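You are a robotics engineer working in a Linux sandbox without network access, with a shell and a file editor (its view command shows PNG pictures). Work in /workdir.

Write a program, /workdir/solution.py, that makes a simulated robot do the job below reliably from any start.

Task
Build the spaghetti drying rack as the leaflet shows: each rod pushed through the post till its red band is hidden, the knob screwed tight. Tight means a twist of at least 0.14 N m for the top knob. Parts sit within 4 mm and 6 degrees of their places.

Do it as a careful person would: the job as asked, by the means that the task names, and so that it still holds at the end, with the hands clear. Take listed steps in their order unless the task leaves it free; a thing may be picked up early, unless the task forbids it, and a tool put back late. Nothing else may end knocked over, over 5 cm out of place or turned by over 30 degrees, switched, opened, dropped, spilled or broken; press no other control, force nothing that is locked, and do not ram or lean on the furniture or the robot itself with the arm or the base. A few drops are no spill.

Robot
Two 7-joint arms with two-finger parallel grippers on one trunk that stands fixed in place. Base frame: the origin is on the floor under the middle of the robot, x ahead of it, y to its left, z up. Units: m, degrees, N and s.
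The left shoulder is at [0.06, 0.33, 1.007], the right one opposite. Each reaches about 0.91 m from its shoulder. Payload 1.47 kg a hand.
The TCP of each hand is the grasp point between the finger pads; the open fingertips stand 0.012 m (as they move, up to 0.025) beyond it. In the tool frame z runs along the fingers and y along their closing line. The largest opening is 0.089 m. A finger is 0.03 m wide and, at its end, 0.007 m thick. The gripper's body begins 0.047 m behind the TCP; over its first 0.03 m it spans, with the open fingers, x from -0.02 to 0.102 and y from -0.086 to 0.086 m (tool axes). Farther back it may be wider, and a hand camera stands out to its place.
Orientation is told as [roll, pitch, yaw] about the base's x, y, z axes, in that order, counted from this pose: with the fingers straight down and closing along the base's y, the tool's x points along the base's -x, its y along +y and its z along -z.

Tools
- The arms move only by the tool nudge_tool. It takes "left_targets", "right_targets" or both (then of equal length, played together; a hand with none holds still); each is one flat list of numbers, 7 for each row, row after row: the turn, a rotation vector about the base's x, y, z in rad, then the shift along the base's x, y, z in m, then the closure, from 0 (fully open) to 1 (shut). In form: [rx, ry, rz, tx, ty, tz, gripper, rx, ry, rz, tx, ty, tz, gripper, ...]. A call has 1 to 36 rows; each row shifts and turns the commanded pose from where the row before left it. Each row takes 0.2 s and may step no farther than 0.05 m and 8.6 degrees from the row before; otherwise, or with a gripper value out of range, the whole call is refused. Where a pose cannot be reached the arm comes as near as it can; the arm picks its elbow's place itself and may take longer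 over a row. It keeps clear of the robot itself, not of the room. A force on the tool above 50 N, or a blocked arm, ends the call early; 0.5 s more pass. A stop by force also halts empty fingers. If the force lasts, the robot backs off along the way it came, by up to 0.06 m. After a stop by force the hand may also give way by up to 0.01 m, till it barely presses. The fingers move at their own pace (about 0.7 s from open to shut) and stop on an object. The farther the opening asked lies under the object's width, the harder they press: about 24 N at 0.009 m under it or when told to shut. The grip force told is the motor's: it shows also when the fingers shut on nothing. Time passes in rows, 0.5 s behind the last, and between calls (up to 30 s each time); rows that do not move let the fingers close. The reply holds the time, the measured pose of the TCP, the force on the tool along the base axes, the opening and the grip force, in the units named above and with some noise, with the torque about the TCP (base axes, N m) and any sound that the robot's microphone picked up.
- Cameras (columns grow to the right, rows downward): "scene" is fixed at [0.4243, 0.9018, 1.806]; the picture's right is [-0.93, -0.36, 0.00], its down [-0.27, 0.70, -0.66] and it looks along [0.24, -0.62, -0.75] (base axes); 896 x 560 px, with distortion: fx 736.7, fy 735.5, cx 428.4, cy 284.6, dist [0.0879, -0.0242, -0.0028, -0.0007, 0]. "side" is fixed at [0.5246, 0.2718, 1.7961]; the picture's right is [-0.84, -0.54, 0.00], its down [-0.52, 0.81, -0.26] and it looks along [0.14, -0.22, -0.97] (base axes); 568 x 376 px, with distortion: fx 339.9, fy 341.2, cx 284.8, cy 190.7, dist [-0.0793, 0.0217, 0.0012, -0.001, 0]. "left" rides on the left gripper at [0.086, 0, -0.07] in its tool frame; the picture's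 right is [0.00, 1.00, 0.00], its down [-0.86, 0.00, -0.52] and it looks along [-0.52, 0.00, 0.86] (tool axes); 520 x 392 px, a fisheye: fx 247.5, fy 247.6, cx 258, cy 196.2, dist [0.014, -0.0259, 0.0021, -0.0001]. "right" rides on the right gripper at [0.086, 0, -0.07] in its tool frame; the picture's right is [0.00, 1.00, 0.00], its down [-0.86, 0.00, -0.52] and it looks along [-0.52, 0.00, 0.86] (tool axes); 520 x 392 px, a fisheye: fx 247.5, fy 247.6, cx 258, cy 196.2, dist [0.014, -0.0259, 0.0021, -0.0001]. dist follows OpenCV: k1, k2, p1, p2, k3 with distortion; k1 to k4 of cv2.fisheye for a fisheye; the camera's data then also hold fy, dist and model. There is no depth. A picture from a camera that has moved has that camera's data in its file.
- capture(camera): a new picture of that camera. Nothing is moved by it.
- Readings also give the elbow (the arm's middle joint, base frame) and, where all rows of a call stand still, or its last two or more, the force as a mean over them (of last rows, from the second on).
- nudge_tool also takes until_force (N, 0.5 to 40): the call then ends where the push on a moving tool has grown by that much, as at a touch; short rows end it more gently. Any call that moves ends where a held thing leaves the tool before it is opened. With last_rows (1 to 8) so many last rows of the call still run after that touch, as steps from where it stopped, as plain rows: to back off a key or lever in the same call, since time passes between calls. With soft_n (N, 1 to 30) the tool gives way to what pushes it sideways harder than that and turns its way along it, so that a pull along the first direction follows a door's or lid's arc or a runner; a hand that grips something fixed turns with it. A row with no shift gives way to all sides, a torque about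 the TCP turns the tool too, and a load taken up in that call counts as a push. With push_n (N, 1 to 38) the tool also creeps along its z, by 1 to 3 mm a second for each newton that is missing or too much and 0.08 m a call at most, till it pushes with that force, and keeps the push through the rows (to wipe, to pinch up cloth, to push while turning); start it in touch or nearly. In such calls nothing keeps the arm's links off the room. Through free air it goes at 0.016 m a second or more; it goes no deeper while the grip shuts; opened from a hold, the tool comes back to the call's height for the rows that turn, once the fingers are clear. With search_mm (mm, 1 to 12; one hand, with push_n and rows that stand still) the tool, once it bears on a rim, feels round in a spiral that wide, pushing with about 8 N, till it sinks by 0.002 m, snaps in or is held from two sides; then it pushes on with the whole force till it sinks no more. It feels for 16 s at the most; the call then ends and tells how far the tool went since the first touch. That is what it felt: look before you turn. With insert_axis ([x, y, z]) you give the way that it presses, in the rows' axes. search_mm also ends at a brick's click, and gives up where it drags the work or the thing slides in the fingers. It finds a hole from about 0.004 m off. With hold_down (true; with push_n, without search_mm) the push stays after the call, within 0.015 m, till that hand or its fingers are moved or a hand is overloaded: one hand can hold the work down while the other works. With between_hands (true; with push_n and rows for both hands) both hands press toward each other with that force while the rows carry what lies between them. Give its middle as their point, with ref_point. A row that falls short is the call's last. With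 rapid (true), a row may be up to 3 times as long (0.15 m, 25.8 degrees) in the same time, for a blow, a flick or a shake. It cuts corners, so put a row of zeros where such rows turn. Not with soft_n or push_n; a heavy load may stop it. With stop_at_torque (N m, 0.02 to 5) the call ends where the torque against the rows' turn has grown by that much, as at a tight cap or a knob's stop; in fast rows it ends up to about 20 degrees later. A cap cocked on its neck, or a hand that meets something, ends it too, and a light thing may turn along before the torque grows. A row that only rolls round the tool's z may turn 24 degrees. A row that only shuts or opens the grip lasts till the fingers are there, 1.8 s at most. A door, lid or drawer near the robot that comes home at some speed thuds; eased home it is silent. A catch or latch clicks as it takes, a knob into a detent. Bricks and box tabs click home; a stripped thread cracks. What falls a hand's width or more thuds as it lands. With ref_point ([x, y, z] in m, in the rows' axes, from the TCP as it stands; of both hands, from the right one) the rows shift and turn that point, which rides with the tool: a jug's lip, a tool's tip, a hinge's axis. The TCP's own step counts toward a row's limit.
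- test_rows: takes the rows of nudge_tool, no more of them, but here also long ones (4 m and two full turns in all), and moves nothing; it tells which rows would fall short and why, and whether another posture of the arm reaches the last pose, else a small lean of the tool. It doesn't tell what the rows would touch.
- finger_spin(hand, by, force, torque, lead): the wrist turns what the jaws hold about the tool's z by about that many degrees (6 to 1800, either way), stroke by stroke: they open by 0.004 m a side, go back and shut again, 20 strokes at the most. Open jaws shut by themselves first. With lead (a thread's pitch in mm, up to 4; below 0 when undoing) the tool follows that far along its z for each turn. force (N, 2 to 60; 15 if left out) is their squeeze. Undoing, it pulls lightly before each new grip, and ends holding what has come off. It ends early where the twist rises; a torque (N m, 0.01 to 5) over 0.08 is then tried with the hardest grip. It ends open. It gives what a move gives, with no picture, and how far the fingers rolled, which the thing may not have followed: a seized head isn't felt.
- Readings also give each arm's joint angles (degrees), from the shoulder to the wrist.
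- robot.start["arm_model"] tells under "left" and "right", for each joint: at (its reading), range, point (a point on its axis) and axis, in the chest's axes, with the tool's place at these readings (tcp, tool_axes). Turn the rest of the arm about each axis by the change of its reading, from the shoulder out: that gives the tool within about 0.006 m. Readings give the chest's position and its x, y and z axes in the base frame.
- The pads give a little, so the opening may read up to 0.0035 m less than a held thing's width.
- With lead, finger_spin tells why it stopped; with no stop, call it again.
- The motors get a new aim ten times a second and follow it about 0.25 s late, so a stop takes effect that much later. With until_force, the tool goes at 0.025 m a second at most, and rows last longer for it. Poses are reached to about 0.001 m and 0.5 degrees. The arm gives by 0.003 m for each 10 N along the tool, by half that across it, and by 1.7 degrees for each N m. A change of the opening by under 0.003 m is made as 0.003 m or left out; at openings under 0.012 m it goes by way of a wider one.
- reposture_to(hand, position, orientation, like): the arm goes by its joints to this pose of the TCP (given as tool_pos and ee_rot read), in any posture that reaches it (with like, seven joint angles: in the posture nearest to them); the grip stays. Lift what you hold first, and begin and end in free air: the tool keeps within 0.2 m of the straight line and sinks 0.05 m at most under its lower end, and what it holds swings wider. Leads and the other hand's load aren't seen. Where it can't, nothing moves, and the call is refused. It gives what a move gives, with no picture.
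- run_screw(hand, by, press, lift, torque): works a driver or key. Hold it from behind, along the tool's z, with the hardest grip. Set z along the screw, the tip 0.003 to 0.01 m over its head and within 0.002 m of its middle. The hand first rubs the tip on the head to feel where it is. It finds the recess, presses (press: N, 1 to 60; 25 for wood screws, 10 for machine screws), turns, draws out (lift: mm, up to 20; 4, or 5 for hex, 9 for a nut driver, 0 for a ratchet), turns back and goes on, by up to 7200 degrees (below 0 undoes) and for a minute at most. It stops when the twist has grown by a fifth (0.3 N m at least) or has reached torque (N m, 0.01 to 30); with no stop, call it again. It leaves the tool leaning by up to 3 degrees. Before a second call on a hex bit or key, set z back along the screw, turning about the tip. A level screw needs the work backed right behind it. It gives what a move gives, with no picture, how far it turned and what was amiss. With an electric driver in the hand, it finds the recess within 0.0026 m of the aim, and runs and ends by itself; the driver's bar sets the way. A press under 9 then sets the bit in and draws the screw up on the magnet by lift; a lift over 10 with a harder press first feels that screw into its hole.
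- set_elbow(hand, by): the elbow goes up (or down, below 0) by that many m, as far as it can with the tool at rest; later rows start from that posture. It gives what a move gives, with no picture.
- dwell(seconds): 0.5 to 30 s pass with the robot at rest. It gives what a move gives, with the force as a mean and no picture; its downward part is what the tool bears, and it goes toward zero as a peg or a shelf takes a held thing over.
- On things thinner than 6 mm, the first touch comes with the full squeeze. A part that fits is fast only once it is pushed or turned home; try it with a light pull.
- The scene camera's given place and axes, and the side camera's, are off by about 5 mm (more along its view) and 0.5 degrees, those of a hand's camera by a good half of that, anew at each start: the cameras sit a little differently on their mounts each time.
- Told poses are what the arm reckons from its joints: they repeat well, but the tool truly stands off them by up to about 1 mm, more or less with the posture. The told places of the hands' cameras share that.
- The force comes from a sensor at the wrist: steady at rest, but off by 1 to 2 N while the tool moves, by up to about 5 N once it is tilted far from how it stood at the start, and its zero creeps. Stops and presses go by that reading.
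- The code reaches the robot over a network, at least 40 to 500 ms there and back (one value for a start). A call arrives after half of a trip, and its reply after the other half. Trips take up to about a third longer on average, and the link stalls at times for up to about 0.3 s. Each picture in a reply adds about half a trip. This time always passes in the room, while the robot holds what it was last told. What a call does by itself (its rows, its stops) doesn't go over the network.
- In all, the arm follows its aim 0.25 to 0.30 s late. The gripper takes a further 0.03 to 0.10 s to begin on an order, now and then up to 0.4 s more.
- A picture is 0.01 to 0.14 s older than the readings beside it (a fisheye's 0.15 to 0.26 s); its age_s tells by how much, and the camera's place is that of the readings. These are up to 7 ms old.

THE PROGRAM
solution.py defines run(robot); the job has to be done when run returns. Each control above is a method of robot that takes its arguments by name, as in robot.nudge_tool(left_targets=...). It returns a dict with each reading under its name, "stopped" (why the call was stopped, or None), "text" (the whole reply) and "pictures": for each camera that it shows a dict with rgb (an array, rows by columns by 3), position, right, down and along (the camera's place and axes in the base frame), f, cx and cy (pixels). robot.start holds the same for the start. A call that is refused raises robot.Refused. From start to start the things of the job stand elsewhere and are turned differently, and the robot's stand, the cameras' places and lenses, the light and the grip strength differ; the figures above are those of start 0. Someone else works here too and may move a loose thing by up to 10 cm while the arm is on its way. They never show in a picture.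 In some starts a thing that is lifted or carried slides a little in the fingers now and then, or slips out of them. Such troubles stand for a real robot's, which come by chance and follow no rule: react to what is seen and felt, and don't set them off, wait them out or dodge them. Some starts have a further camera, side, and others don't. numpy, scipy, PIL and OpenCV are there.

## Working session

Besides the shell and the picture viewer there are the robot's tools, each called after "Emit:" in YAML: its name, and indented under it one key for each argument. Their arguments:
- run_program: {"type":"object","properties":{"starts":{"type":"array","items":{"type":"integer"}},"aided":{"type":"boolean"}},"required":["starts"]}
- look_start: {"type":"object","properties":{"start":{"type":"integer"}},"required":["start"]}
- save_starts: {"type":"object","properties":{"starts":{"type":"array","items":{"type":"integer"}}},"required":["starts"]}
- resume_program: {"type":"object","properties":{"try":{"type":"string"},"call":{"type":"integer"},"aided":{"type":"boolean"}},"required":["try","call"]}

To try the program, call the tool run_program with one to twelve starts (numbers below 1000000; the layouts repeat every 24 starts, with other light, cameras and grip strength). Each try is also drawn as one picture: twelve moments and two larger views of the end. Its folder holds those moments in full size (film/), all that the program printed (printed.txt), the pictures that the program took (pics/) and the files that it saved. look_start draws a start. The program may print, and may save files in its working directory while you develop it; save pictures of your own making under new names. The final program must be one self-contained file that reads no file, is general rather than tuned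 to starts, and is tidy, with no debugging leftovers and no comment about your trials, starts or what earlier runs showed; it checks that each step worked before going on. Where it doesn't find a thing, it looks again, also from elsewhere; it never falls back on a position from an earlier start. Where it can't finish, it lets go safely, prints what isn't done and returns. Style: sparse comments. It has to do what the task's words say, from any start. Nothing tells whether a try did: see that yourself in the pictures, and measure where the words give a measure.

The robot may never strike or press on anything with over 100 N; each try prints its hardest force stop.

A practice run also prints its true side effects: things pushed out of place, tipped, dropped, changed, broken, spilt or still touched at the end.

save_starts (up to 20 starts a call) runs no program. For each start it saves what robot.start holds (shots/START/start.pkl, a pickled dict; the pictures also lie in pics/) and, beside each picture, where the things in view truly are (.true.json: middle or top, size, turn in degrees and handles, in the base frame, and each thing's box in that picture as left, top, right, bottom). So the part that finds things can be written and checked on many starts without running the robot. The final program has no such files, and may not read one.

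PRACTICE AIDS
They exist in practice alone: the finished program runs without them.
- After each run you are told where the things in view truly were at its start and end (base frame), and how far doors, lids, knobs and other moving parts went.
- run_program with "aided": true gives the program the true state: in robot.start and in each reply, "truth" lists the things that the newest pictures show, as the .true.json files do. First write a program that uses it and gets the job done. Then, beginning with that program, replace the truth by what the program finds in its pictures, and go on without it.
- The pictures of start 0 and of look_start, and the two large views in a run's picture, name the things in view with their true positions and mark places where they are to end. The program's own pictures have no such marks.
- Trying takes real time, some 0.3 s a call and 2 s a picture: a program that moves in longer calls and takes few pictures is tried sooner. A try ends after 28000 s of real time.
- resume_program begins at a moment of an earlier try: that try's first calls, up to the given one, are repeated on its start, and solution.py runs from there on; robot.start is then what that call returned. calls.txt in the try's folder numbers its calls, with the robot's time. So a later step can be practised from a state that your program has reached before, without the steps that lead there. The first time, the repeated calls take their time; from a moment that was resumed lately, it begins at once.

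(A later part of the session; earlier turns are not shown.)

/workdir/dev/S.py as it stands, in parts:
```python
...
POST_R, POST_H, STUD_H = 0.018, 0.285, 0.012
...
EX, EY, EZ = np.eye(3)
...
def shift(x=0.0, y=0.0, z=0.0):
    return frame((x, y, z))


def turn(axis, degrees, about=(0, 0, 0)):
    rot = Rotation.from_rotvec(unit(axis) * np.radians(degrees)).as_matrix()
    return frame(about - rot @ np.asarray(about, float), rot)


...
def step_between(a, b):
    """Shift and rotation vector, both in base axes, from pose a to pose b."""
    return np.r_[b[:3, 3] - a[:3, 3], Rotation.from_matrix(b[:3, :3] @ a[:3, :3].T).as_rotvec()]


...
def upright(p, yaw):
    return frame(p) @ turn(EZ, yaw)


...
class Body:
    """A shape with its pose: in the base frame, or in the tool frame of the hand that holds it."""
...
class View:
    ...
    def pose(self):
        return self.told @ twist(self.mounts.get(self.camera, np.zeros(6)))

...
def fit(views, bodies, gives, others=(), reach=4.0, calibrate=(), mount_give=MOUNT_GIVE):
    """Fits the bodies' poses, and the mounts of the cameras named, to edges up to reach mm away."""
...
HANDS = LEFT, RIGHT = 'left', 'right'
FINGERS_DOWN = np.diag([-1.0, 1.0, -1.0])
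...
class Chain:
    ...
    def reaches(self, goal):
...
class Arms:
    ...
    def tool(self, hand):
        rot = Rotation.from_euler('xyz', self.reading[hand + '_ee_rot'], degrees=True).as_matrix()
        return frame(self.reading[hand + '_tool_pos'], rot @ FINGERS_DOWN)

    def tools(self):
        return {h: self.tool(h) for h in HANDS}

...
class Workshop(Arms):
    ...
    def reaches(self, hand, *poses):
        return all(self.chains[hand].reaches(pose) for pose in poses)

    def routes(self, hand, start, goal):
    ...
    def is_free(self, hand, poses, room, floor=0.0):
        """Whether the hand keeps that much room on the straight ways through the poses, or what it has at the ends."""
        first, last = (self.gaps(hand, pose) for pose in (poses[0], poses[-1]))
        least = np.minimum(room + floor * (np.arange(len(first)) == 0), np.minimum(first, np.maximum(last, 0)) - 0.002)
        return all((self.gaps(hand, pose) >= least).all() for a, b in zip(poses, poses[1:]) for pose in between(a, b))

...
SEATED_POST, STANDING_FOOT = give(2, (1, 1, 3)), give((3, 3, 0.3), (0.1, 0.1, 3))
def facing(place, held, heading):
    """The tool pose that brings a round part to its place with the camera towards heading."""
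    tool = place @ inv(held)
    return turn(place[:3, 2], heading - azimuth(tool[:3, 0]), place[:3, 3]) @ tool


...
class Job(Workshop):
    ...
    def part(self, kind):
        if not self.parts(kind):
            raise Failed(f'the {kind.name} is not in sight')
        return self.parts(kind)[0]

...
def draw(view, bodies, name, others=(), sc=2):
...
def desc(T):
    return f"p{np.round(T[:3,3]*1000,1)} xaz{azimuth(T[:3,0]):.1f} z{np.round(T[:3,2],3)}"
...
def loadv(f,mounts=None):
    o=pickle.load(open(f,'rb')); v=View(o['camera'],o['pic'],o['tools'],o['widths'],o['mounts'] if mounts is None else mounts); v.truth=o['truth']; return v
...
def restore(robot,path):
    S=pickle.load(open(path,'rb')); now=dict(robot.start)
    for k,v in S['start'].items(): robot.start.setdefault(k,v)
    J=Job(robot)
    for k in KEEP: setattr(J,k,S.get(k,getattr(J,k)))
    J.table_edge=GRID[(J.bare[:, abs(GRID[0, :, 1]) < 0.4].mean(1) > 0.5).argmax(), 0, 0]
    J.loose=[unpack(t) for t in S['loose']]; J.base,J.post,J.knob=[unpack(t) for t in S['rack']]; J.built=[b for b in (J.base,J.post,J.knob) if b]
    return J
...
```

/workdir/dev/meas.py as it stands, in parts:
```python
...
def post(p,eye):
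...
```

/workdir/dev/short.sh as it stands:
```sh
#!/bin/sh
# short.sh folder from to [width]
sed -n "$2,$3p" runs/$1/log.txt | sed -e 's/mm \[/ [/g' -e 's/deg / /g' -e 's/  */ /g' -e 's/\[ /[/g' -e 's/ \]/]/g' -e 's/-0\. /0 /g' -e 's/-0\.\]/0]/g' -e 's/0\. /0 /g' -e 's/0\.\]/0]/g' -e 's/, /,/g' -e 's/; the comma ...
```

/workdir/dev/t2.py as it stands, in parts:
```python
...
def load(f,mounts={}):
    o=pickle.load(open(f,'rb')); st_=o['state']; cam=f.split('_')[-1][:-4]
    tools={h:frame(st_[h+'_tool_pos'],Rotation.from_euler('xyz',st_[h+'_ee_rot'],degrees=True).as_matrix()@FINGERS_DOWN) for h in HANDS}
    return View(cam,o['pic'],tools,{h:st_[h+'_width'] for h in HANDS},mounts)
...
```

```bash
cd /workdir/dev; sh short.sh 2>/dev/null; cd ..; sh dev/short.sh 038_start207 214 241 170; cd dev; cat > w10.py <<'E'
from S import *
import S
class Rob:
    Refused=KeyError
r=Rob(); st='../runs/038_start207/s1015.pkl'; r.start=dict(pickle.load(open(st,'rb'))['start']); J=restore(r,st)
o=pickle.load(open('../runs/038_start207/v148.pkl','rb'))
for h in HANDS:
    T=o['tools'][h]; J.reading[h+'_tool_pos']=T[:3,3]; J.reading[h+'_ee_rot']=Rotation.from_matrix(T[:3,:3]@FINGERS_DOWN).as_euler('xyz',degrees=True); J.aim[h]=T; J.reading[h+'_width']=o['widths'][h]
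knob=J.part(Knob); print(desc(knob.pose)); knob.pose=inv(J.tool(LEFT))@shift(z=.04)@knob.pose; knob.hand=LEFT
goal=facing(J.post.pose @ shift(z=POST_H + STUD_H + 0.018), knob.pose, 0)
print(desc(J.aim[LEFT]),desc(goal),J.reaches(LEFT,goal),J.reaches(LEFT,J.aim[LEFT]))
start=J.aim[LEFT]
for route in J.routes(LEFT,start,goal):
    route=[b for a, b in zip([start] + route, route) if norm(step_between(a, b)) > 1e-6]
    print(len(route),[J.is_free(LEFT,[start]+route,room,floor=.02) for room in (.015,.006,.002)],[J.reaches(LEFT,p) for p in route])
E
python3 w10.py
```

```text
STEP rod 9 880.3 call 418
 v124 rack 0.99 [0 0 0] [0 0 0] err ?; 0.90 [0.1 0.2 0] [0 0 0] err ?; tilt 0.4
 spin -18 lift 0.0 -> -16; hand 75
 v125 refit rod 0.98 [1.6 -0.6 -2.2] [0.1 -0.3 0] err ?
 v126 refit rod 0.93 [-0.2 0.4 0.1] [0.2 0 0] err ?
 feel right 30 went 28.1 False F[1. 0 3.2]
 v127 hold rod 0.74 moved [-0.4 -0.6 -0.3] [0 -0.1 0.1] err ? w0.0115
 v128 hold rod 0.94 moved [0.2 0.8 0] [-0.1 0.4 0] err ? w0.0115
 v128 rack 0.96 [-0.2 -3.2 0.1] [0 0 -0.4] err ?; 0.71 [0.1 -0.3 0.8] [0.3 0.2 0] err ?; tilt 0.2
 v129 hold rod 0.91 moved [0 -0.4 0] [0.1 -0.2 0] err ? w0.0115
 v129 rack 0.95 [0.2 0.3 0] [0 0 0] err ?; 0.72 [0 -0.1 0.2] [-0.1 0 -0.1] err ?; tilt 0.3
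 feel right 16 went 15.8 False F[-0.4 -0.4 0.6]
 feel right 120 went 121.3 False F[-0.5 -0.3 0.5]
 v130 hold rod 0.75 moved [0.1 -0.2 0.1] [0.1 0 0] err ? w0.0115
 v130 rack 0.97 [0.2 0.5 0] [0 0 -0.1] err ?; 0.85 [0.2 0 -0.2] [0 0 -0.2] err ?; tilt 0.2
 feel right 15 went 15.0 False F[-0.6 -0.3 0.6]
 v132 rack 0.85 [-0.3 0 0] [0 0 0] err ?; 0.75 [-0.1 -0.2 -0.1] [-0.2 -0.3 1.7] err ?; tilt 0.4
 band 0
STEP centring the rods up to rod 9 936.8 call 448
 feel left 60 went 59.3 False F[-0.1 0.1 0]
 v135 rack 0.96 [-0.2 2. 0] [0 0 0.1] err ?; 0.88 [-0.2 0.6 -0.1] [0 0.2 0.1] err ?; tilt 0.3
 v133 rods -0.5 -1.2 0.0 -0.4 -0.0 -0.4 -0.2 -0.1 -0.1
 v135 rack 0.99 [-0.1 0.2 0] [0 0 0.1] err ?; 0.74 [-0.2 0.5 -0.1] [0.1 0 0.1] err ?; tilt 0.2
 v134 rods -0.3 -1.0 0.2 -0.2 0.1 -0.5 -0.4 -0.4 -0.3
 v135 rack 0.99 [0.4 -0.5 0] [0 0 -0.2] err ?; 0.31 [0.4 -0.5 0] [0 0 -0.2] err ?; tilt 0.2
 v135 rods -0.4 -1.0 -0.0 -0.5 0.1 -0.7 -0.2 -0.0 -0.1
 offs [-0.4 -1. 0 -0.4 0.1 -0.5 -0.2 -0.1 -0.1] true []
STEP the knob 968.4 call 461
p[715.2 547.1 740.1] xaz0.0 z[-0.034 -0.013  0.999]
p[714.5 546.8 818.9] xaz-0.4 z[ 0.002 -0.004 -1.   ] p[ 617.4  152.4 1121.5] xaz0.0 z[-0.048 -0.012 -0.999] True True
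1 [False, False, False] [True]
2 [True, True, True] [False, True]
2 [True, True, True] [False, True]
3 [True, True, True] [False, True, True]
3 [True, True, True] [False, True, True]
3 [True, True, True] [True, False, True]
3 [True, True, True] [False, True, True]
4 [True, True, True] [True, False, True, True]
3 [True, True, True] [True, False, True]
3 [True, True, True] [False, True, True]
4 [True, True, True] [True, False, True, True]
3 [True, True, True] [False, False, True]
2 [True, True, True] [False, True]
4 [True, True, True] [False, True, False, True]
4 [True, True, True] [False, True, False, True]
4 [True, True, True] [True, False, False, True]
4 [True, True, True] [False, True, True, True]
5 [True, True, True] [True, False, True, True, True]
4 [True, True, True] [True, False, False, True]
4 [True, True, True] [False, True, True, True]
5 [True, True, True] [True, False, True, True, True]
3 [True, True, True] [False, False, True]
2 [True, True, True] [False, True]
4 [True, True, True] [False, True, False, True]
4 [True, True, True] [False, False, False, True]
4 [True, True, True] [True, False, False, True]
4 [True, True, True] [False, False, True, True]
5 [True, True, True] [True, False, False, True, True]
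4 [True, True, True] [True, False, False, True]
4 [True, True, True] [False, True, True, True]
5 [True, True, True] [True, False, True, True, True]
3 [True, True, True] [False, False, True]
2 [True, True, True] [False, True]
4 [True, True, True] [False, False, False, True]
4 [True, True, True] [False, False, False, True]
4 [True, True, True] [True, False, False, True]
4 [True, True, True] [False, False, True, True]
5 [True, True, True] [True, False, False, True, True]
4 [True, True, True] [True, False, False, True]
4 [True, True, True] [False, False, True, True]
5 [True, True, True] [True, False, False, True, True]
3 [False, True, True] [False, True, True]
```

```bash
cd /workdir; for s in "030_start139 67.2" "033_start145 51.8" "038_start201 10.2" "038_start205 110.4" "038_start205 92.7" "038_start209 93.2"; do set -- $s; n=$(grep -nE "feel right 1[0-2][0-9] went $2" runs/$1/log.txt | head -1 | cut -d: -f1); echo "== $1"; sh dev/short.sh $1 $((n-3)) $((n+8)) 190; done
```

```text
== 030_start139
 v130 rack 0.90 [0 -0.3 0] [0 0 -0.1] err [0,1,-1]; 0.71 [0.1 -0.1 0.2] [0 0 0] err [-1,0,-2]; tilt 0.2
 feel right 16 went 16.2 False F[-0.2 -0.9 -0.4]
 [call 458 nudge_tool t875.0] ['right hand out of reach,approached as far as the arm can: row 15 (row 15: the arm is stretched; short by 0.005 m and 0.0 degrees)'] [-164,-66,142,26,-88,-86,9
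 feel right 120 went 67.2 True F[0 -0.9 -1.]
 [call 459 nudge_tool t876.2] ['right hand out of reach,approached as far as the arm can: row 3 (row 3: the arm is stretched; short by 0.005 m and 0.0 degrees)'] [-163,-65,143,28,-89,-85,95]
 feel right 53 went 9.6 True F[0.1 -1.2 -0.5]
 v132 rack 0.85 [-0.2 0.6 0] [0 0 0] err [0,1,-1]; 0.75 [0 0 0] [-0.1 -0.2 -0.9] err [0,0,-2]; tilt 0.4
 v133 hold rod 0.91 moved [0 -0.1 0] [-0.2 -0.4 0.2] err [0,-1,1] w0.0116
 v133 rack 0.93 [0.2 0 0] [0 0 0] err [0,1,-1]; 0.73 [0.1 0 -0.1] [-0.1 0.2 0.5] err [-1,0,-2]; tilt 0.2
 feel right 16 went 16.4 False F[-0.2 -1.1 -1.1]
 [call 467 nudge_tool t890.8] ['right hand out of reach,approached as far as the arm can: row 18 (row 18: the arm is stretched; short by 0.006 m and 0.0 degrees)'] [-162,-66,142,27,-87,-84,9
 feel right 120 went 85.1 True F[-0.1 -1.1 -0.4]
== 033_start145
 v148 hold rod 0.82 moved [0.4 -0.4 0.3] [0 -0.3 0.1] err ? w0.0115
 v148 rack 0.91 [0.1 -0.1 0] [0 0 0] err ?; 0.55 [0.2 -0.1 -0.1] [0 0 -0.4] err ?; tilt 0.3
 feel right 16 went 15.5 False F[-2.9 -0.1 -2.1]
 feel right 120 went 51.8 True F[-3. 0.8 -2.3]
 feel right 69 went 11.6 True F[-3.9 0.2 -2.4]
 v150 rack 0.87 [-0.7 -0.6 -0.1] [0 0 0.1] err ?; 0.71 [-0.7 -0.8 0.4] [0.9 -1.1 0.4] err ?; tilt 1.2
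 v151 hold rod 0.81 moved [-0.7 0.2 -0.4] [0.5 -0.3 -0.3] err ? w0.0115
 v151 rack 0.87 [0.1 0.7 0] [0 0 -0.1] err ?; 0.60 [0.2 0 0.2] [0 0.1 0.3] err ?; tilt 1.1
 feel right 16 went 16.0 False F[-2.5 0.2 -2.8]
 feel right 121 went 119.6 False F[-2.9 0.7 -2.5]
 v152 hold rod 0.82 moved [-0.2 0.1 -0.1] [-0.3 0.1 0.1] err ? w0.0115
 v152 rack 0.30 [0.4 -0.1 0.1] [0 0 0] err ?; 0.80 [0.4 -0.1 0.1] [0 0 -0.9] err ?; tilt 1.1
== 038_start201
 v136 hold rod 0.93 moved [-0.2 0.1 0] [0 0 0] err ? w0.0115
 v136 rack 0.20 [-0.5 0.1 -0.2] [0 0 0] err ?; 0.52 [-0.5 0.1 -0.2] [-0.1 0.1 0.3] err ?; tilt 1.4
 feel right 16 went 16.0 False F[0.3 0.7 0.3]
 feel right 120 went 10.2 True F[0.9 3. -1.2]
 feel right 110 went 22.4 True F[0.1 2.7 -1.]
 v138 rack 0.49 [-3.1 -5.8 0] [0 0 -1.6] err ?; 0.24 [-3. -5.9 0.2] [0 0 0] err ?; tilt 1.4
 v139 hold rod 0.89 moved [2. 0.1 1.2] [0.7 0.3 -0.4] err ? w0.0115
 v139 rack 0.59 [0.1 -0.3 0] [0 0 0.1] err ?; 0.27 [0.1 -0.3 0] [0 0 0] err ?; tilt 1.4
 feel right 16 went 16.5 False F[0.3 0.6 0.2]
 feel right 121 went 121.0 False F[0.4 0.8 0.3]
 v140 hold rod 0.71 moved [0.4 0.2 0.2] [-0.2 1.1 0.1] err ? w0.0115
 v140 rack 0.37 [0 0 0] [0 0 0] err ?; 0.26 [0 0 0] [0 0 0] err ?; tilt 1.4
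== 038_start205
 v141 hold rod 0.91 moved [0.3 0.2 0.2] [0.1 -0.2 -0.1] err ? w0.012
 v141 rack 0.95 [0.1 0.2 0] [0 0 0] err ?; 0.74 [0.3 -0.2 0.2] [-0.1 0 0.5] err ?; tilt 0.3
 feel right 16 went 16.5 False F[-0.8 0.8 -0.4]
 feel right 120 went 110.4 True F[-1.6 1.4 0.7]
 feel right 9 went 4.2 True F[-1.5 0.6 0.5]
 v142 hold rod 0.82 moved [1.2 0.3 0] [1.5 -1.9 -0.9] err ? w0.012
 v142 rack 0.49 [0.9 -0.8 0] [0 0 0.5] err ?; 0.22 [0.9 -0.8 0] [0 0 0] err ?; tilt 0.3
 feel right 22 went 6.1 True F[-1.8 1.4 0.7]
 feel right 16 went 4.3 True F[-2.4 0.6 0.3]
 feel right 12 went 12.4 False F[-2.6 1.1 -0.3]
 v144 rack 0.69 [-4.9 0.7 0] [0 0 -0.1] err ?; 0.27 [-4.9 0.6 0] [0 0 0] err ?; tilt 0.3
 band 0
== 038_start205
 feel left 60 went 59.7 False F[-0.4 0.2 -0.8]
 v175 refit rod 0.97 [0 0.9 -0.5] [-0.4 -0.1 0] err ?
 feel right 50 went 49.1 False F[-0.7 0.1 -0.2]
 feel right 110 went 92.7 True F[-0.7 0 0.2]
Trouble with rod 8: the rod lay out of reach.
 v178 rack 0.95 [0 -0.1 -0.1] [0 0 0] err ?; 0.90 [-0.6 0.5 -0.3] [-0.1 0.3 0.6] err ?; tilt 0.2
 band 66
 v181 survey [('fee',0.95,'?'),('pos',0.9,'?'),('kno',0.77,'?')] rods 2
STEP rod 8 1282.9 call 650
 v182 rack 0.98 [0.4 0.5 0] [0 0 -0.1] err ?; 0.91 [0.5 0 0.1] [0.2 -0.2 -0.2] err ?; tilt 0.2
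 v183 rack 0.98 [-0.3 -0.2 0] [0 0 0.1] err ?; 0.88 [0.2 0 -0.1] [0 0 -0.5] err ?; tilt 0.2
 bring rod [0.733 -0.168 0.769] 10
== 038_start209
 v115 hold rod 0.90 moved [0.1 0.3 0] [0 -0.2 0] err ? w0.0116
 v115 rack 0.94 [0 -0.3 0] [0 0 0] err ?; 0.67 [-0.1 0 -0.1] [0 0 0.3] err ?; tilt 1.3
 feel right 16 went 15.8 False F[2.3 1.4 1.]
 feel right 120 went 93.2 True F[2.3 2.2 1.7]
 feel right 27 went 4.2 True F[2.3 1.5 1.1]
 v116 hold rod 0.86 moved [-0.1 -0.5 0] [0.5 -0.6 -0.3] err ? w0.0116
 v116 rack 0.98 [2.2 1.5 0] [0 0 0.5] err ?; 0.31 [2.3 1.5 0] [0 0 0] err ?; tilt 1.3
 feel right 42 went 42.0 False F[1.3 1.3 1.1]
 v118 rack 0.92 [0.7 0 0] [0 0 -0.3] err ?; 0.88 [1.6 0.4 -0.3] [-0.9 1. 1.1] err ?; tilt 0.6
 band -5
STEP centring the rods up to rod 7 819.6 call 417
 feel left 60 went 59.6 False F[-0.4 0.2 0.2]
```

```bash
cd /workdir; cat src/c_fit.py
```

```text
# ---------------------------------------------------------------- pictures and model fitting

class Body:
    """A shape with its pose: in the base frame, or in the tool frame of the hand that holds it."""

    def __init__(self, shape, pose, hand=None):
        self.shape, self.pose, self.hand = shape, pose, hand
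        self.score = 0.0

    def world(self, tools):
        return self.pose if self.hand is None else tools[self.hand] @ self.pose

    def solids(self, tools):
        return placed(self.world(tools), self.shape.solids)

    def pivot(self):
        """The frame, on the body, in which fits move it: its own, or the pads' if it is held."""
        return np.eye(4) if self.hand is None else inv(self.pose) @ shift(z=0.018)

    @property
    def at(self):
        return self.pose[:3, 3]

    @property
    def middle(self):
        return apply(self.pose, (0, 0, self.shape.middle))

    @property
    def axis(self):
        return self.pose[:3, :3] @ self.shape.axis


def solids_of(bodies, tools):
    return [solid for body in bodies for solid in body.solids(tools)]


class View:
    def __init__(self, camera, picture, tools, widths, mounts):
        self.camera, self.tools, self.widths, self.mounts = camera, tools, widths, mounts
        self.rgb = np.ascontiguousarray(picture['rgb'][..., :3])
        self.focal = np.array([picture['f'], picture.get('fy', picture['f'])])
        self.centre = np.array([picture['cx'], picture['cy']])
        self.dist = np.r_[picture.get('dist', []), np.zeros(5)]
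        self.fisheye = picture.get('model') == 'fisheye'
        axes = np.array([picture['right'], picture['down'], picture['along']]).T
        self.told = frame(picture['position'], Rotation.from_matrix(axes).as_matrix())
        self.solids = [(at, half + 0.002) for h in tools
                       for at, half in placed(tools[h], gripper_solids(widths[h]) + [HAND_CAMERA] * (h != camera))]
        self.image = self.rgb.astype(np.float32) * np.float32(170 / max(np.percentile(self.rgb[..., 0], 92), 60))

    @property
    def pose(self):
        return self.told @ twist(self.mounts.get(self.camera, np.zeros(6)))

    def lens(self, points):
        x, y, z = np.moveaxis(points, -1, 0)
        k = self.dist
        if self.fisheye:
            r = np.maximum(np.hypot(x, y), 1e-9)
            t = np.arctan2(r, z)
            t2 = np.minimum(t * t, 2.0)
            s = t * (1 + t2 * (k[0] + t2 * (k[1] + t2 * (k[2] + t2 * k[3])))) / r
            u, v = x * s, y * s
        else:
            x, y = x / np.maximum(z, 1e-3), y / np.maximum(z, 1e-3)
            r2 = np.minimum(x * x + y * y, 2.0)
            s = 1 + r2 * (k[0] + r2 * (k[1] + r2 * k[4]))
            u = x * s + 2 * k[2] * x * y + k[3] * (r2 + 2 * x * x)
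            v = y * s + k[2] * (r2 + 2 * y * y) + 2 * k[3] * x * y
        return np.stack([u, v], -1) * self.focal + self.centre

    def project(self, points):
        return self.lens(apply(inv(self.pose), points))

    def inside(self, px, margin=4):
        size = np.array(self.rgb.shape[1::-1])
        ok = ((px > margin) & (px < size - 1 - margin)).all(-1)
        return ok & (norm(px - self.centre, axis=-1) < 0.49 * size[0] - margin) if self.fisheye else ok

    def sample(self, px):
        px = px.astype(np.float32)
        return cv2.remap(self.image, px[..., 0], px[..., 1], cv2.INTER_CUBIC, borderMode=cv2.BORDER_REPLICATE)

    def edge_offsets(self, px, normal, colour, reach):
        """Offset along each normal to the best edge of the expected kind, and that edge's strength."""
        span = np.ceil(reach.max()) + 2
        s = np.arange(-span, span + 0.01, 0.5)
        line = px[:, None] + s[:, None] * normal[:, None]
        along = normal[:, None, ::-1] * (-1, 1)
        profile = sum(self.sample(line + o * along) for o in (-1, 0, 1)) / 3
        slope, s = profile[:, 3:] - profile[:, :-3], (s[3:] + s[:-3]) / 2
        size = norm(slope, axis=2)
        falls = (slope * colour[:, None]).sum(2) <= -0.04 * size * norm(colour, axis=1)[:, None]
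        peaks = (size[:, 1:-1] >= size[:, 2:]) & (size[:, 1:-1] >= size[:, :-2]) & falls[:, 1:-1]
        far = abs(s[1:-1]) / reach[:, None]
        merit = np.sqrt(size[:, 1:-1]) * peaks * np.exp(-0.5 * far ** 2) * (far < 1.4)
        rows, best = np.arange(len(px)), merit.argmax(1) + 1
        a, b, c = size[rows, best - 1], size[rows, best], size[rows, best + 1]
        offset = s[best] + np.clip(0.25 * (a - c) / np.minimum(a - 2 * b + c, -1e-6), -0.25, 0.25)
        return offset, b * (merit.max(1) > 0)


def trace(view, body, scene):
    """The body's visible edges: points in the camera's frame, colours, normals in the picture, slopes, worths."""
    world, camera = body.world(view.tools), view.pose
    local, eye = inv(camera) @ world, camera[:3, 3]
    edges = body.shape.edges(inv(local)[:3, 3])
    edges = edges[view.inside(view.lens(apply(local, edges[:, :3])))]
    points = apply(world, edges[:, :3])
    alike = first_hit(points, eye, solids_of([b for b in scene if b.shape.colour == body.shape.colour], view.tools))
    unlike = view.solids + solids_of([b for b in scene if b.shape.colour != body.shape.colour], view.tools)
    visible = (alike > 0.995) & ~hidden(points, eye, unlike)
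    edges = edges[visible]
    faint = np.isfinite(alike[visible]) & (edges[:, 9:] == body.shape.colour).all(1)
    edges[faint, 9:] = ANY
    seen = moved(edges, local)
    px = view.lens(seen[:, :3])
    slopes = np.stack([(view.lens(seen[:, :3] + 1e-5 * e) - px) / 1e-5 for e in np.eye(3)], -1)
    normal = unit(np.einsum('nij,nj->ni', slopes, seen[:, 3:6]))[:, ::-1] * (-1, 1)
    normal *= np.where(np.einsum('ni,nij,nj->n', normal, slopes, seen[:, 6:9]) < 0, -1, 1)[:, None]
    gradient = np.einsum('ni,nij->nj', normal, slopes)
    return seen[:, :3], edges[:, 9:], normal, gradient, np.where(faint, 0.25, 1.0)


def measure(view, body, scene, reach):
    """For the body's visible edges: pixel errors, search ranges, strengths, worths, and slopes for twists."""
    points, colour, normal, gradient, worth = trace(view, body, scene)
    if not len(points):
        return *np.zeros((4, 0)), *np.zeros((2, 0, 6))
    ranges = np.clip(np.hypot(reach * 1e-3 * norm(gradient, axis=1), 1.3), 0, 24)
    offset, strength = view.edge_offsets(view.lens(points), normal, colour, ranges)
    pivot = inv(view.pose) @ body.world(view.tools) @ body.pivot()
    own = gradient @ pivot[:3, :3]
    return (offset, ranges, np.clip((strength - 5) / 15, 0, 1), worth,
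            np.hstack([own, np.cross(apply(inv(pivot), points), own)]),
            -np.hstack([gradient, np.cross(points, gradient)]))


def contrasts(view, body, shifts, others):
    """For each shift of the body, in its own axes, how clearly the colour falls off at each of its edges."""
    points, colour, normal, *_ = trace(view, body, [body] + [b for b in others if b is not body])
    if not len(points):
        return np.zeros((len(shifts), 1))
    px = view.lens(points + (shifts @ (inv(view.pose) @ body.world(view.tools))[:3, :3].T)[:, None])
    return np.tanh(((view.sample(px - 1.5 * normal) - view.sample(px + 1.5 * normal)) * colour).sum(2) / 40)


def slide(views, body, shifts, others=()):
    """Moves the body by the one of these shifts at which its edges show best."""
    merit = sum(contrasts(view, body, shifts, others).sum(1) for view in views)
    body.pose = body.pose @ frame(shifts[merit.argmax()])
    return merit.max()


def along(axis, span, step=0.002):
    return np.outer(np.arange(-span, span + step / 2, step), axis)


def give(mm, degrees):
    """How far a fit may move a body along and about its own axes."""
    return np.r_[np.broadcast_to(mm, 3) * 1e-3, np.radians(np.broadcast_to(degrees, 3))]


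MOUNT_GIVE, ARM_GIVE = give(3, 0.35), give((2.5, 0.3, 0.3), 0.05)


def fit(views, bodies, gives, others=(), reach=4.0, calibrate=(), mount_give=MOUNT_GIVE):
    """Fits the bodies' poses, and the mounts of the cameras named, to edges up to reach mm away."""
    sigma = np.concatenate(list(gives) + [mount_give] * len(calibrate))
    scene, mounts = list(bodies) + [b for b in others if b not in bodies], views[0].mounts
    state = np.concatenate([np.zeros(6 * len(bodies))] + [mounts[c] for c in calibrate])
    for reach in (reach, 0.7 * reach, 0.45 * reach, min(0.25 * reach, 1.5), 0.6):
        found = []
        for i, body in enumerate(bodies):
            for view in views:
                *numbers, own, camera = measure(view, body, scene, reach)
                rows = np.zeros((len(own), len(sigma) // 6, 6))
                rows[:, i] = own
                if view.camera in calibrate:
                    rows[:, len(bodies) + calibrate.index(view.camera)] = camera
                found.append((*numbers, np.full(len(own), i), rows.reshape(len(own), len(sigma))))
        error, ranges, strength, worth, owner, slopes = map(np.concatenate, zip(*found))
        change = np.zeros(len(sigma))
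        for scale in (1.0, 0.7, 0.5, 0.35, 0.35):
            w = strength * worth / (1 + ((error - slopes @ change) / (scale * ranges)) ** 2) ** 2
            information = slopes.T @ (w[:, None] * slopes) + np.diag(sigma ** -2.0)
            change = np.linalg.solve(information, slopes.T @ (w * error) - state / sigma ** 2)
        state = state + change
        for body, step in zip(bodies, change.reshape(-1, 6)):
            body.pose = body.pose @ body.pivot() @ twist(step) @ inv(body.pivot())
        mounts.update(zip(calibrate, state.reshape(-1, 6)[len(bodies):]))
    good = worth * np.sqrt(strength) * np.exp(-0.5 * ((error - slopes @ change) / (0.6 * ranges)) ** 2)
    for i, body in enumerate(bodies):
        body.score = float(good[owner == i].sum() / max(worth[owner == i].sum(), 20))


def reconcile(views, bodies, gives):
    """Shifts the last view sideways until all agree on the bodies, since an arm stands a little off its told pose."""
    drift = {views[-1].camera: np.zeros(6)}
    for view in views:
        view.told, view.mounts = view.pose, drift
    copies = [Body(body.shape, body.pose, body.hand) for body in bodies]
    fit(views, copies, gives, reach=5, calibrate=tuple(drift), mount_give=ARM_GIVE)
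    return views
```

```bash
cd /workdir; python3 - <<'E'
import re,glob
for d in sorted(glob.glob('runs/03[348]_*')):
    s='';step=''
    for l in open(d+'/log.txt'):
        if l.startswith('STEP'):
            w=l.split(); step=w[2] if w[1]=='rod' else w[1][0].upper() if w[1]!='the' else w[2][0]; s+='|'+step
        m=re.match(r'\s+v\d+ rack ([\d.]+) .*?; ([\d.]+) ',l)
        if m:
            b,p=float(m[1]),float(m[2]); s+= 'X' if b<.55 and p<.55 else 'b' if b<.55 else 'p' if p<.55 else '.'
    print(d[-3:],s[s.find('|1'):])
E
```

```text
144 |1.........|2.....|3......|4........|5.....|6.......|7.....|8...|8......|9......|C..p|k....|T...|C.pp|N
145 |1.............|2.....|3.......|4.....|5.......|C.......|6........|7.....|8......b.|9.....|C.pp|k......|T...|C.pp|N
146 |1...........|2.......|3.......|4.......|5.......|6.......|7.......|8......|9.......|C..p|k....|T...|C.pp|N
147 |1..........|2......|3.......|4.......|5.......|6.......|7.......|8......|9.....p|C.pp|kbbbbb|T...|C.pp|N
148 |1..........|2......|3......|4........|5.....|6......|7.....|8......|9..|9...|9...|9......|C..p|k......|T...|C.pp|N
149 |1...........|2.....|3......|4.....|5......|6......|7........|8......|9.....|C.pp|k......|T...|C.pp|N
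150 |1..........|2.....|3.......|4.....|5.......|6.....|7....b.|8......|9.....|C..p|k......|T...|C.pp|N
151 |1..........|2.......|3.....|4.......|5.....|6.......|7......|8.......|9.....|C.pp|k....|T...|Cppp|N
152 l
153 |1............|2.......|3.......|4.......|5.......|6.......|7.......|8.......|9.......|C.pp|k.....|T...|C.pp|N
154 |1..........|2......|3.......|4.......|5.......|6.......|7.......|8......|9.......|C.pp|k....|T...|Cppp|N
163 |1.........|2.....|3......|4.......|5.......|6.......|7.....|8......|9.....|C..p|k......|T...|C.pp|N
156 |1.............|2.......|3.....|4......|5.......|6......|7.....|8........|9.......|C..p|k...|T...|C.pp|N
159 |1............|2.......|3.......|4.....p|5..........|6......p|7......|8.......|9.....|C..p|k.....|T...|C.pp|N
160 |1..........|2.....|3.......|4.....|5.......|6.....|7......|8......|9.....|C.pp|k.....|T...|C.pp|N
161 |1..........|2......|3.......|4.....|5...|5......|6......|7.....|8.......|9..|9......|C..p...p|k....|T...|C.pp|N
162 |1.........|2.......|3.....|4.......|5.....|6......|7.....|8......|9.....|C.pp|k.....|T...|Cppp|N
164 |1.........|2.....|3......|4.......|5.......|6.......|7..|7......|8.......|9.....|C..p|k.|k.|k.|k.|k.|k.|k.|k
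168 |1...p......|2.....|3.......|4.....|5.......|6.....|7......|8.......|9.......|C.pp|k......|T...|Cppp|N
169 |1...........|2.......|3.......|4.......|5.......|6........|7.......|8......|9.......|C.pp..pp|k....|T...|Cppp|N
174 |1...........|2.....|3.......|4.....|5......|6.....|C.......|7........|8.......|9.....|C..p|k...|T...|C.pp|N
175 |1..........|2......|3.....|4......|5......|6......|7......|8......|9..|9......|C..p|k.....|T...|C.pp|N
176 |1.........|2......|3.....|4......|5......|6.........|7.....|8.......|9........|C.pp|k.....|T...|Cppp|N
200 p
201 |1............|2.......|3.......|4.......|5........|6.........|7.........|8......|9...bXXpXb|CXXb|CXXb|kbbbb|Tbbp|Cppp...pp..pp..ppp|N
202 |1...........|2.......|3.......|4.......|5........|6.......|6......|7....|7....p.ppXpXX.|7....|7...|7...|7......|8..bXb|8bbb.bbb|9bXX.|9.......|9......|C..p|k......|T...|C.pp|N
203 |1...........|2pp....p|3.......|4.......|5.......|6.......|7......b|8.....b|9....p.p|C.pp....p...p|k.....|T..p|Cppp.pppp..pp|N
204 |1.............|2.......|3.......|4.......|5.....|6......|7.....|8......|9........|C.pp|k....|T...|Cppp|N
205 |1.........|1......|2....|2......|3.......|4.......|5........|6.......|7....|7....Xp|C.pp....pp|8.....|8...|8...|8...|8...|8..|8...|8
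206 |1............|2.....|3.......|4.....|5......|6.....|7......|8.......|9.....|C..p|k.........|T...|Cppp|N
207 |1..........|2.......|3.....|4......|5.....|6.......|7.....|8.......|9.....|C..p|kp|kp|kp|kp|kp|kp|kp|k
208 |1...........|2.......|3.......|4.......|5........|6.......|7.....b.|8........|9.......|C..p|k......|T...|C.pp|N
209 |1..........|2......|3.....|4.......|5.....|6.......|7...p.|C..p....|8........|9.....|C.pp|k....|T...|Cppp|N
210 l
211 |1............|2.......|3.....|4.......|5.......|6.......|7......|8......|9.......|C..XX|C.pXX|k...|T...|CppXb|Cppp|N
212 |1...........|2.....|3......|4.....|5......|6.......|7.....|8...|8......|9..p...|C..p|k....|T...|C.pp|N
```

```bash
cd /workdir; n=$(grep -n "STEP rod 9" runs/038_start201/log.txt | head -1 | cut -d: -f1); sh dev/short.sh 038_start201 $n $((n+50)) 150; n=$(grep -n "STEP centring" runs/038_start211/log.txt | head -1 | cut -d: -f1); sh dev/short.sh 038_start211 $n $((n+28)) 150
```

```text
STEP rod 9 933.1 call 434
 v129 rack 0.99 [0 0 0] [0 0 0] err ?; 0.87 [0.1 0.2 0] [0 0 0] err ?; tilt 0.2
 spin -24 lift 0.0 -> -5; hand 64
 v130 rack 0.96 [-0.4 -0.2 0] [0 0 0.2] err ?; 0.92 [0.4 0.1 0] [0.1 -0.1 -0.5] err ?; tilt 0.2
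 v131 rack 0.93 [0 -0.1 0] [0 0 0.1] err ?; 0.86 [0.1 -0.2 -0.1] [0 0 0.7] err ?; tilt 0.7
 spin -27 lift 0.0 -> -15; hand 88
 v132 refit rod 0.96 [3.1 -0.4 -2.] [-0.1 -0.6 0] err ?
 v133 refit rod 0.96 [-0.2 0.6 -0.4] [0.2 0 0] err ?
 feel right 30 went 27.4 True F[0 -0.5 0.5]
 v134 hold rod 0.96 moved [0.1 -0.1 -0.2] [0 -0.1 0] err ? w0.0115
 v135 hold rod 0.96 moved [0.1 0.5 0.3] [-0.1 0 0] err ? w0.0115
 v135 rack 0.18 [-0.4 -1. 1.8] [0 0 0] err ?; 0.57 [-0.3 -1. 1.8] [1.2 0 0.2] err ?; tilt 1.6
 v136 hold rod 0.93 moved [-0.2 0.1 0] [0 0 0] err ? w0.0115
 v136 rack 0.20 [-0.5 0.1 -0.2] [0 0 0] err ?; 0.52 [-0.5 0.1 -0.2] [-0.1 0.1 0.3] err ?; tilt 1.4
 feel right 16 went 16.0 False F[0.3 0.7 0.3]
 feel right 120 went 10.2 True F[0.9 3. -1.2]
 feel right 110 went 22.4 True F[0.1 2.7 -1.]
 v138 rack 0.49 [-3.1 -5.8 0] [0 0 -1.6] err ?; 0.24 [-3. -5.9 0.2] [0 0 0] err ?; tilt 1.4
 v139 hold rod 0.89 moved [2. 0.1 1.2] [0.7 0.3 -0.4] err ? w0.0115
 v139 rack 0.59 [0.1 -0.3 0] [0 0 0.1] err ?; 0.27 [0.1 -0.3 0] [0 0 0] err ?; tilt 1.4
 feel right 16 went 16.5 False F[0.3 0.6 0.2]
 feel right 121 went 121.0 False F[0.4 0.8 0.3]
 v140 hold rod 0.71 moved [0.4 0.2 0.2] [-0.2 1.1 0.1] err ? w0.0115
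 v140 rack 0.37 [0 0 0] [0 0 0] err ?; 0.26 [0 0 0] [0 0 0] err ?; tilt 1.4
 feel right 15 went 15.0 False F[0.1 0.5 0.8]
Trouble with rod 9: the rack is not where it was.
 feel right 220 went 220.5 False F[0.4 0.9 0.1]
 feel left 60 went 59.5 False F[0 0 0]
 v143 rack 0.41 [-0.9 0.4 0] [0 0 -0.6] err ?; 0.58 [-3.7 -1.8 0] [-0.7 0.9 -0.3] err ?; tilt 0.8
 band 0
 v143 survey [('fee',0.41,'?'),('pos',0.58,'?'),('kno',0.79,'?')] rods 0
STEP centring the rods up to rod 9 1041.6 call 488
 v146 rack 0.41 [0.5 -0.1 0] [0 0 0.2] err ?; 0.53 [0.1 -0.2 0] [0.4 0.2 -0.3] err ?; tilt 1.2
 v144 rods 8.5 7.5 4.4 2.7 2.1 1.3 2.2 2.9 6.2
 v146 rack 0.30 [0 0 0] [0 0 0] err ?; 0.36 [0 0 0] [0 0 0] err ?; tilt 1.1
 offs [0 0 0 0 0 0 0 0 0.9] true []
Trouble with centring the rods up to rod 9: the rack is not where it was.
 v149 rack 0.43 [-0.4 1.3 0] [0 0 -0.2] err ?; 0.60 [0.3 0.1 0.7] [-1.2 0 -0.2] err ?; tilt 0.5
 repose right True [-140,41,158,117,-22,60,12] [-135,43,156,117,-25,62,14]
 v154 survey [('fee',0.43,'?'),('pos',0.6,'?'),('kno',0.8,'?')] rods 0
STEP centring the rods up to rod 9 1111.5 call 517
 v157 rack 0.47 [0.8 -1. 0] [0 0 -0.5] err ?; 0.48 [0 -0.1 0.5] [0.2 0.1 -0.5] err ?; tilt 0.5
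 v155 rods 5.5 5.0 2.5 1.3 2.2 0.6 1.6 2.4 9.8
 v157 rack 0.37 [0 0 0] [0 0 0] err ?; 0.35 [0 0 0] [0 0 0] err ?; tilt 0.4
 offs [0 0 0 0 0 0 0 0 0.9] true []
Trouble with centring the rods up to rod 9: the rack is not where it was.
 v160 rack 0.43 [-0.9 0.3 0] [0 0 0.5] err ?; 0.74 [1.7 -1.8 1.] [-0.7 -0.1 0.5] err ?; tilt 0.8
 v165 survey [('fee',0.43,'?'),('pos',0.74,'?'),('kno',0.79,'?')] rods 0
STEP the knob 1178.0 call 543
 knob_at 0.82 mid [0.531 0.334 0.766] axis [-0.04 0.01 1.]
 repose left True [-20,-7,9,75,-164,-71,160] [33,-41,-21,117,-17,60,4]
STEP centring the rods up to rod 9 922.6 call 456
 feel left 60 went 59.5 False F[-0.4 0.3 0.2]
 v144 rack 0.62 [1.5 0.3 0] [0 0 0.1] err ?; 0.74 [-0.3 0 0.1] [0.3 -0.1 0.1] err ?; tilt 0.5
 v142 rods -0.8 -0.9 -0.4 0.6 0.5 0.9 -0.1 0.2 2.1
 v144 rack 0.84 [4.9 5.3 0] [0 0 -0.5] err ?; 0.83 [-0.3 0 0.2] [0.3 -0.1 -0.5] err ?; tilt 0.6
 v143 rods -0.1 0.3 0.6 2.0 1.6 1.7 0.4 0.2 1.1
 v144 rack 0.25 [0 0 0] [0 0 0] err ?; 0.33 [0 0 0] [0 0 0] err ?; tilt 0.7
 offs [0 0 0 0 0 0 0 0 0] true []
Trouble with centring the rods up to rod 9: the rack is not where it was.
 v147 rack 0.40 [-2.4 -0.8 0.1] [0 0 0.1] err ?; 0.47 [-0.5 1.2 0.3] [-0.7 -0.3 0.1] err ?; tilt 0.6
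 knob_at 0.51 mid [0.603 0.343 0.766] axis [-0.3 -0.09 0.95]
 v148 survey [('fee',0.4,'?'),('pos',0.47,'?'),('kno',0.52,'?')] rods 0
STEP centring the rods up to rod 9 976.1 call 479
 v151 rack 0.79 [-1.7 1.8 0] [0 0 -0.1] err ?; 0.69 [-0.1 -0.4 0] [1.1 0.4 -0.1] err ?; tilt 1.0
 v149 rods -0.1 -0.2 -0.1 0.7 0.5 0.6 -0.0 0.1 1.9
 v151 rack 0.87 [4.2 -1. 0] [0 0 0] err ?; 0.33 [4.2 -1. 0] [0 0 0] err ?; tilt 1.0
 v150 rods 0.8 1.1 1.4 1.9 1.7 1.8 0.3 0.4 1.5
 v151 rack 0.27 [0 0 0] [0 0 0] err ?; 0.39 [0 0 0] [0 0 0] err ?; tilt 1.1
 offs [0 0 0 0 0 0 0 0 0] true []
Trouble with centring the rods up to rod 9: the rack is not where it was.
 v154 rack 0.42 [-3.2 -0.9 0.1] [0 0 0.3] err ?; 0.48 [-1.2 1.3 -0.1] [-0.9 -0.1 0.3] err ?; tilt 0.5
 knob_at 0.49 mid [0.604 0.347 0.767] axis [-0.04 0.01 1.]
 v159 survey [('fee',0.42,'?'),('pos',0.48,'?'),('kno',0.49,'?')] rods 0
STEP the knob 1043.4 call 506
 knob_at 0.79 mid [0.605 0.347 0.765] axis [-0.03 0.05 1.]
 v162 refit knob 0.74 [-0.9 0.2 1.9] [0 0 0] err ?
 v163 refit knob 0.69 [-0.2 0.6 0] [0 0 0] err ?
 feel left 30 went 30.3 False F[-0.5 -0.4 0.6]
 v164 hold knob 0.81 moved [-1. -0.9 0.8] [-0.2 -0.8 0] err ? w0.0337
```

```bash
cd /workdir/dev; ls ../runs/038_start201/s*.pkl | tr '\n' ' '; cat > w11.py <<'E'
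from S import *
import S
class Rob:
    Refused=KeyError
def load(run,t):
    r=Rob(); st=f'../runs/{run}/s{t}.pkl'; r.start=dict(pickle.load(open(st,'rb'))['start']); return restore(r,st)
if __name__=='__main__':
    J=load('038_start201',1042)
    vs=[loadv(f'../runs/038_start201/v{n}.pkl') for n in (131,135,141,144)]
    cv2.imwrite('v/a.png',np.hstack([draw(v,[J.base,J.post],None,sc=1) for v in vs[:4]]))
    print(desc(J.base.pose),desc(J.post.pose))
    J0=load('038_start201',933); print(desc(J0.base.pose),desc(J0.post.pose))
    for v in vs:
        best=[]
        for dx,dy,a in product((-.012,0,.012),(-.012,0,.012),(-8,0,8)):
            b=Body(J.base.shape,shift(dx,dy)@J.base.pose@turn(EZ,a)); fit([v],[b],[STANDING_FOOT*3],[J.post],reach=8); best.append((round(b.score,2),desc(b.pose)))
        print(v.camera,max(best))
E
python3 w11.py
```

```text
../runs/038_start201/s1042.pkl ../runs/038_start201/s1112.pkl ../runs/038_start201/s116.pkl ../runs/038_start201/s1178.pkl ../runs/038_start201/s1250.pkl ../runs/038_start201/s1437.pkl ../runs/038_start201/s152.pkl ../runs/038_start201/s1700.pkl ../runs/038_start201/s262.pkl ../runs/038_start201/s380.pkl ../runs/038_start201/s462.pkl ../runs/038_start201/s541.pkl ../runs/038_start201/s57.pkl ../runs/038_start201/s620.pkl ../runs/038_start201/s703.pkl ../runs/038_start201/s788.pkl ../runs/038_start201/s865.pkl ../runs/038_start201/s933.pkl p[612.  128.1 740.9] xaz-177.3 z[-0.  0.  1.] p[614.8 129.5 769.8] xaz-176.8 z[-0.007  0.011  1.   ]
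p[609.5 119.  739.3] xaz-153.3 z[-0.001  0.     1.   ] p[609.2 119.9 768.5] xaz-156.1 z[ 0.002 -0.002  1.   ]
left (0.88, 'p[607.8 120.9 740.8] xaz-175.3 z[-0.  0.  1.]')
right (0.5, 'p[612.1 136.5 741. ] xaz-177.2 z[-0.001  0.     1.   ]')
left (0.75, 'p[611.  146.1 740.9] xaz-176.9 z[ 0.002 -0.     1.   ]')
left (0.8, 'p[610.9 145.5 741. ] xaz-176.8 z[-0.  0.  1.]')
```

View /workdir/dev/v/a.png

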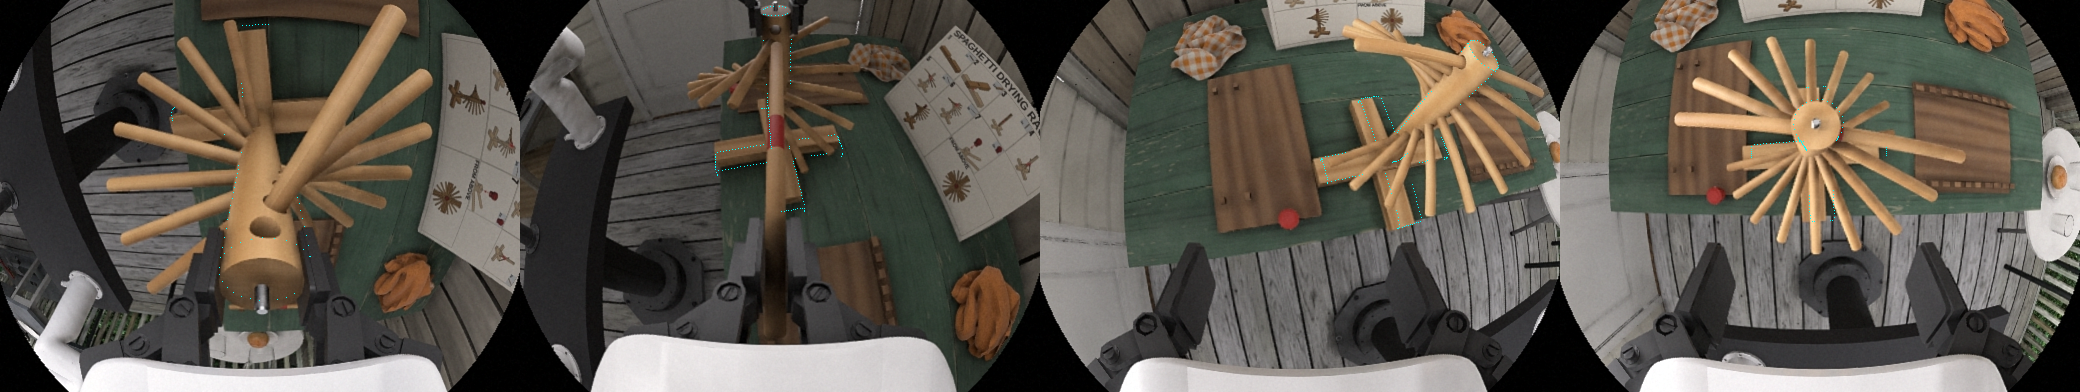

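```bash
cd /workdir/dev; cat > w12.py <<'E'
from w11 import *
J=load('038_start201',933)
J.base.pose=upright((.6078,.1209,.7408),-175.3); J.post.pose=upright((.608,.121,.769),-176.5)
vs=[loadv(f'../runs/038_start201/v{n}.pkl') for n in (128,131,135,136,137)]
for v in vs:
    best=[]
    for dx,dy,a in product((-.012,0,.012),(-.012,0,.012,.024),(-8,0,8)):
        b=Body(J.base.shape,shift(dx,dy)@J.base.pose@turn(EZ,a+22*(v is vs[0]))); fit([v],[b],[STANDING_FOOT*3],[J.post],reach=8); best.append((round(b.score,2),desc(b.pose)))
    print(v.camera,sorted(best)[-1],np.round(v.tools['left'][:3,3]*1e3,1))
cv2.imwrite('v/a.png',np.hstack([draw(v,[J.base,J.post],None,sc=2)[:600,200:840] for v in (vs[1],vs[2],vs[4])]))
E
python3 w12.py
```

```text
right (0.46, 'p[603.  117.2 740.8] xaz-154.8 z[ 0. -0.  1.]') [ 609.3  118.2 1047.7]
left (0.88, 'p[607.9 121.  740.6] xaz-175.3 z[-0.  0.  1.]') [ 609.6  118.1 1049.8]
right (0.76, 'p[610.6 155.2 741.2] xaz-176.9 z[-0.    -0.001  1.   ]') [ 610.8  122.9 1054.4]
right (0.6, 'p[612.5 154.4 740.9] xaz-177.8 z[-0.    -0.001  1.   ]') [ 610.8  122.8 1054.3]
left (0.57, 'p[610.9 143.8 740.7] xaz-176.5 z[0. 0. 1.]') [ 613.1  137.3 1054. ]
```

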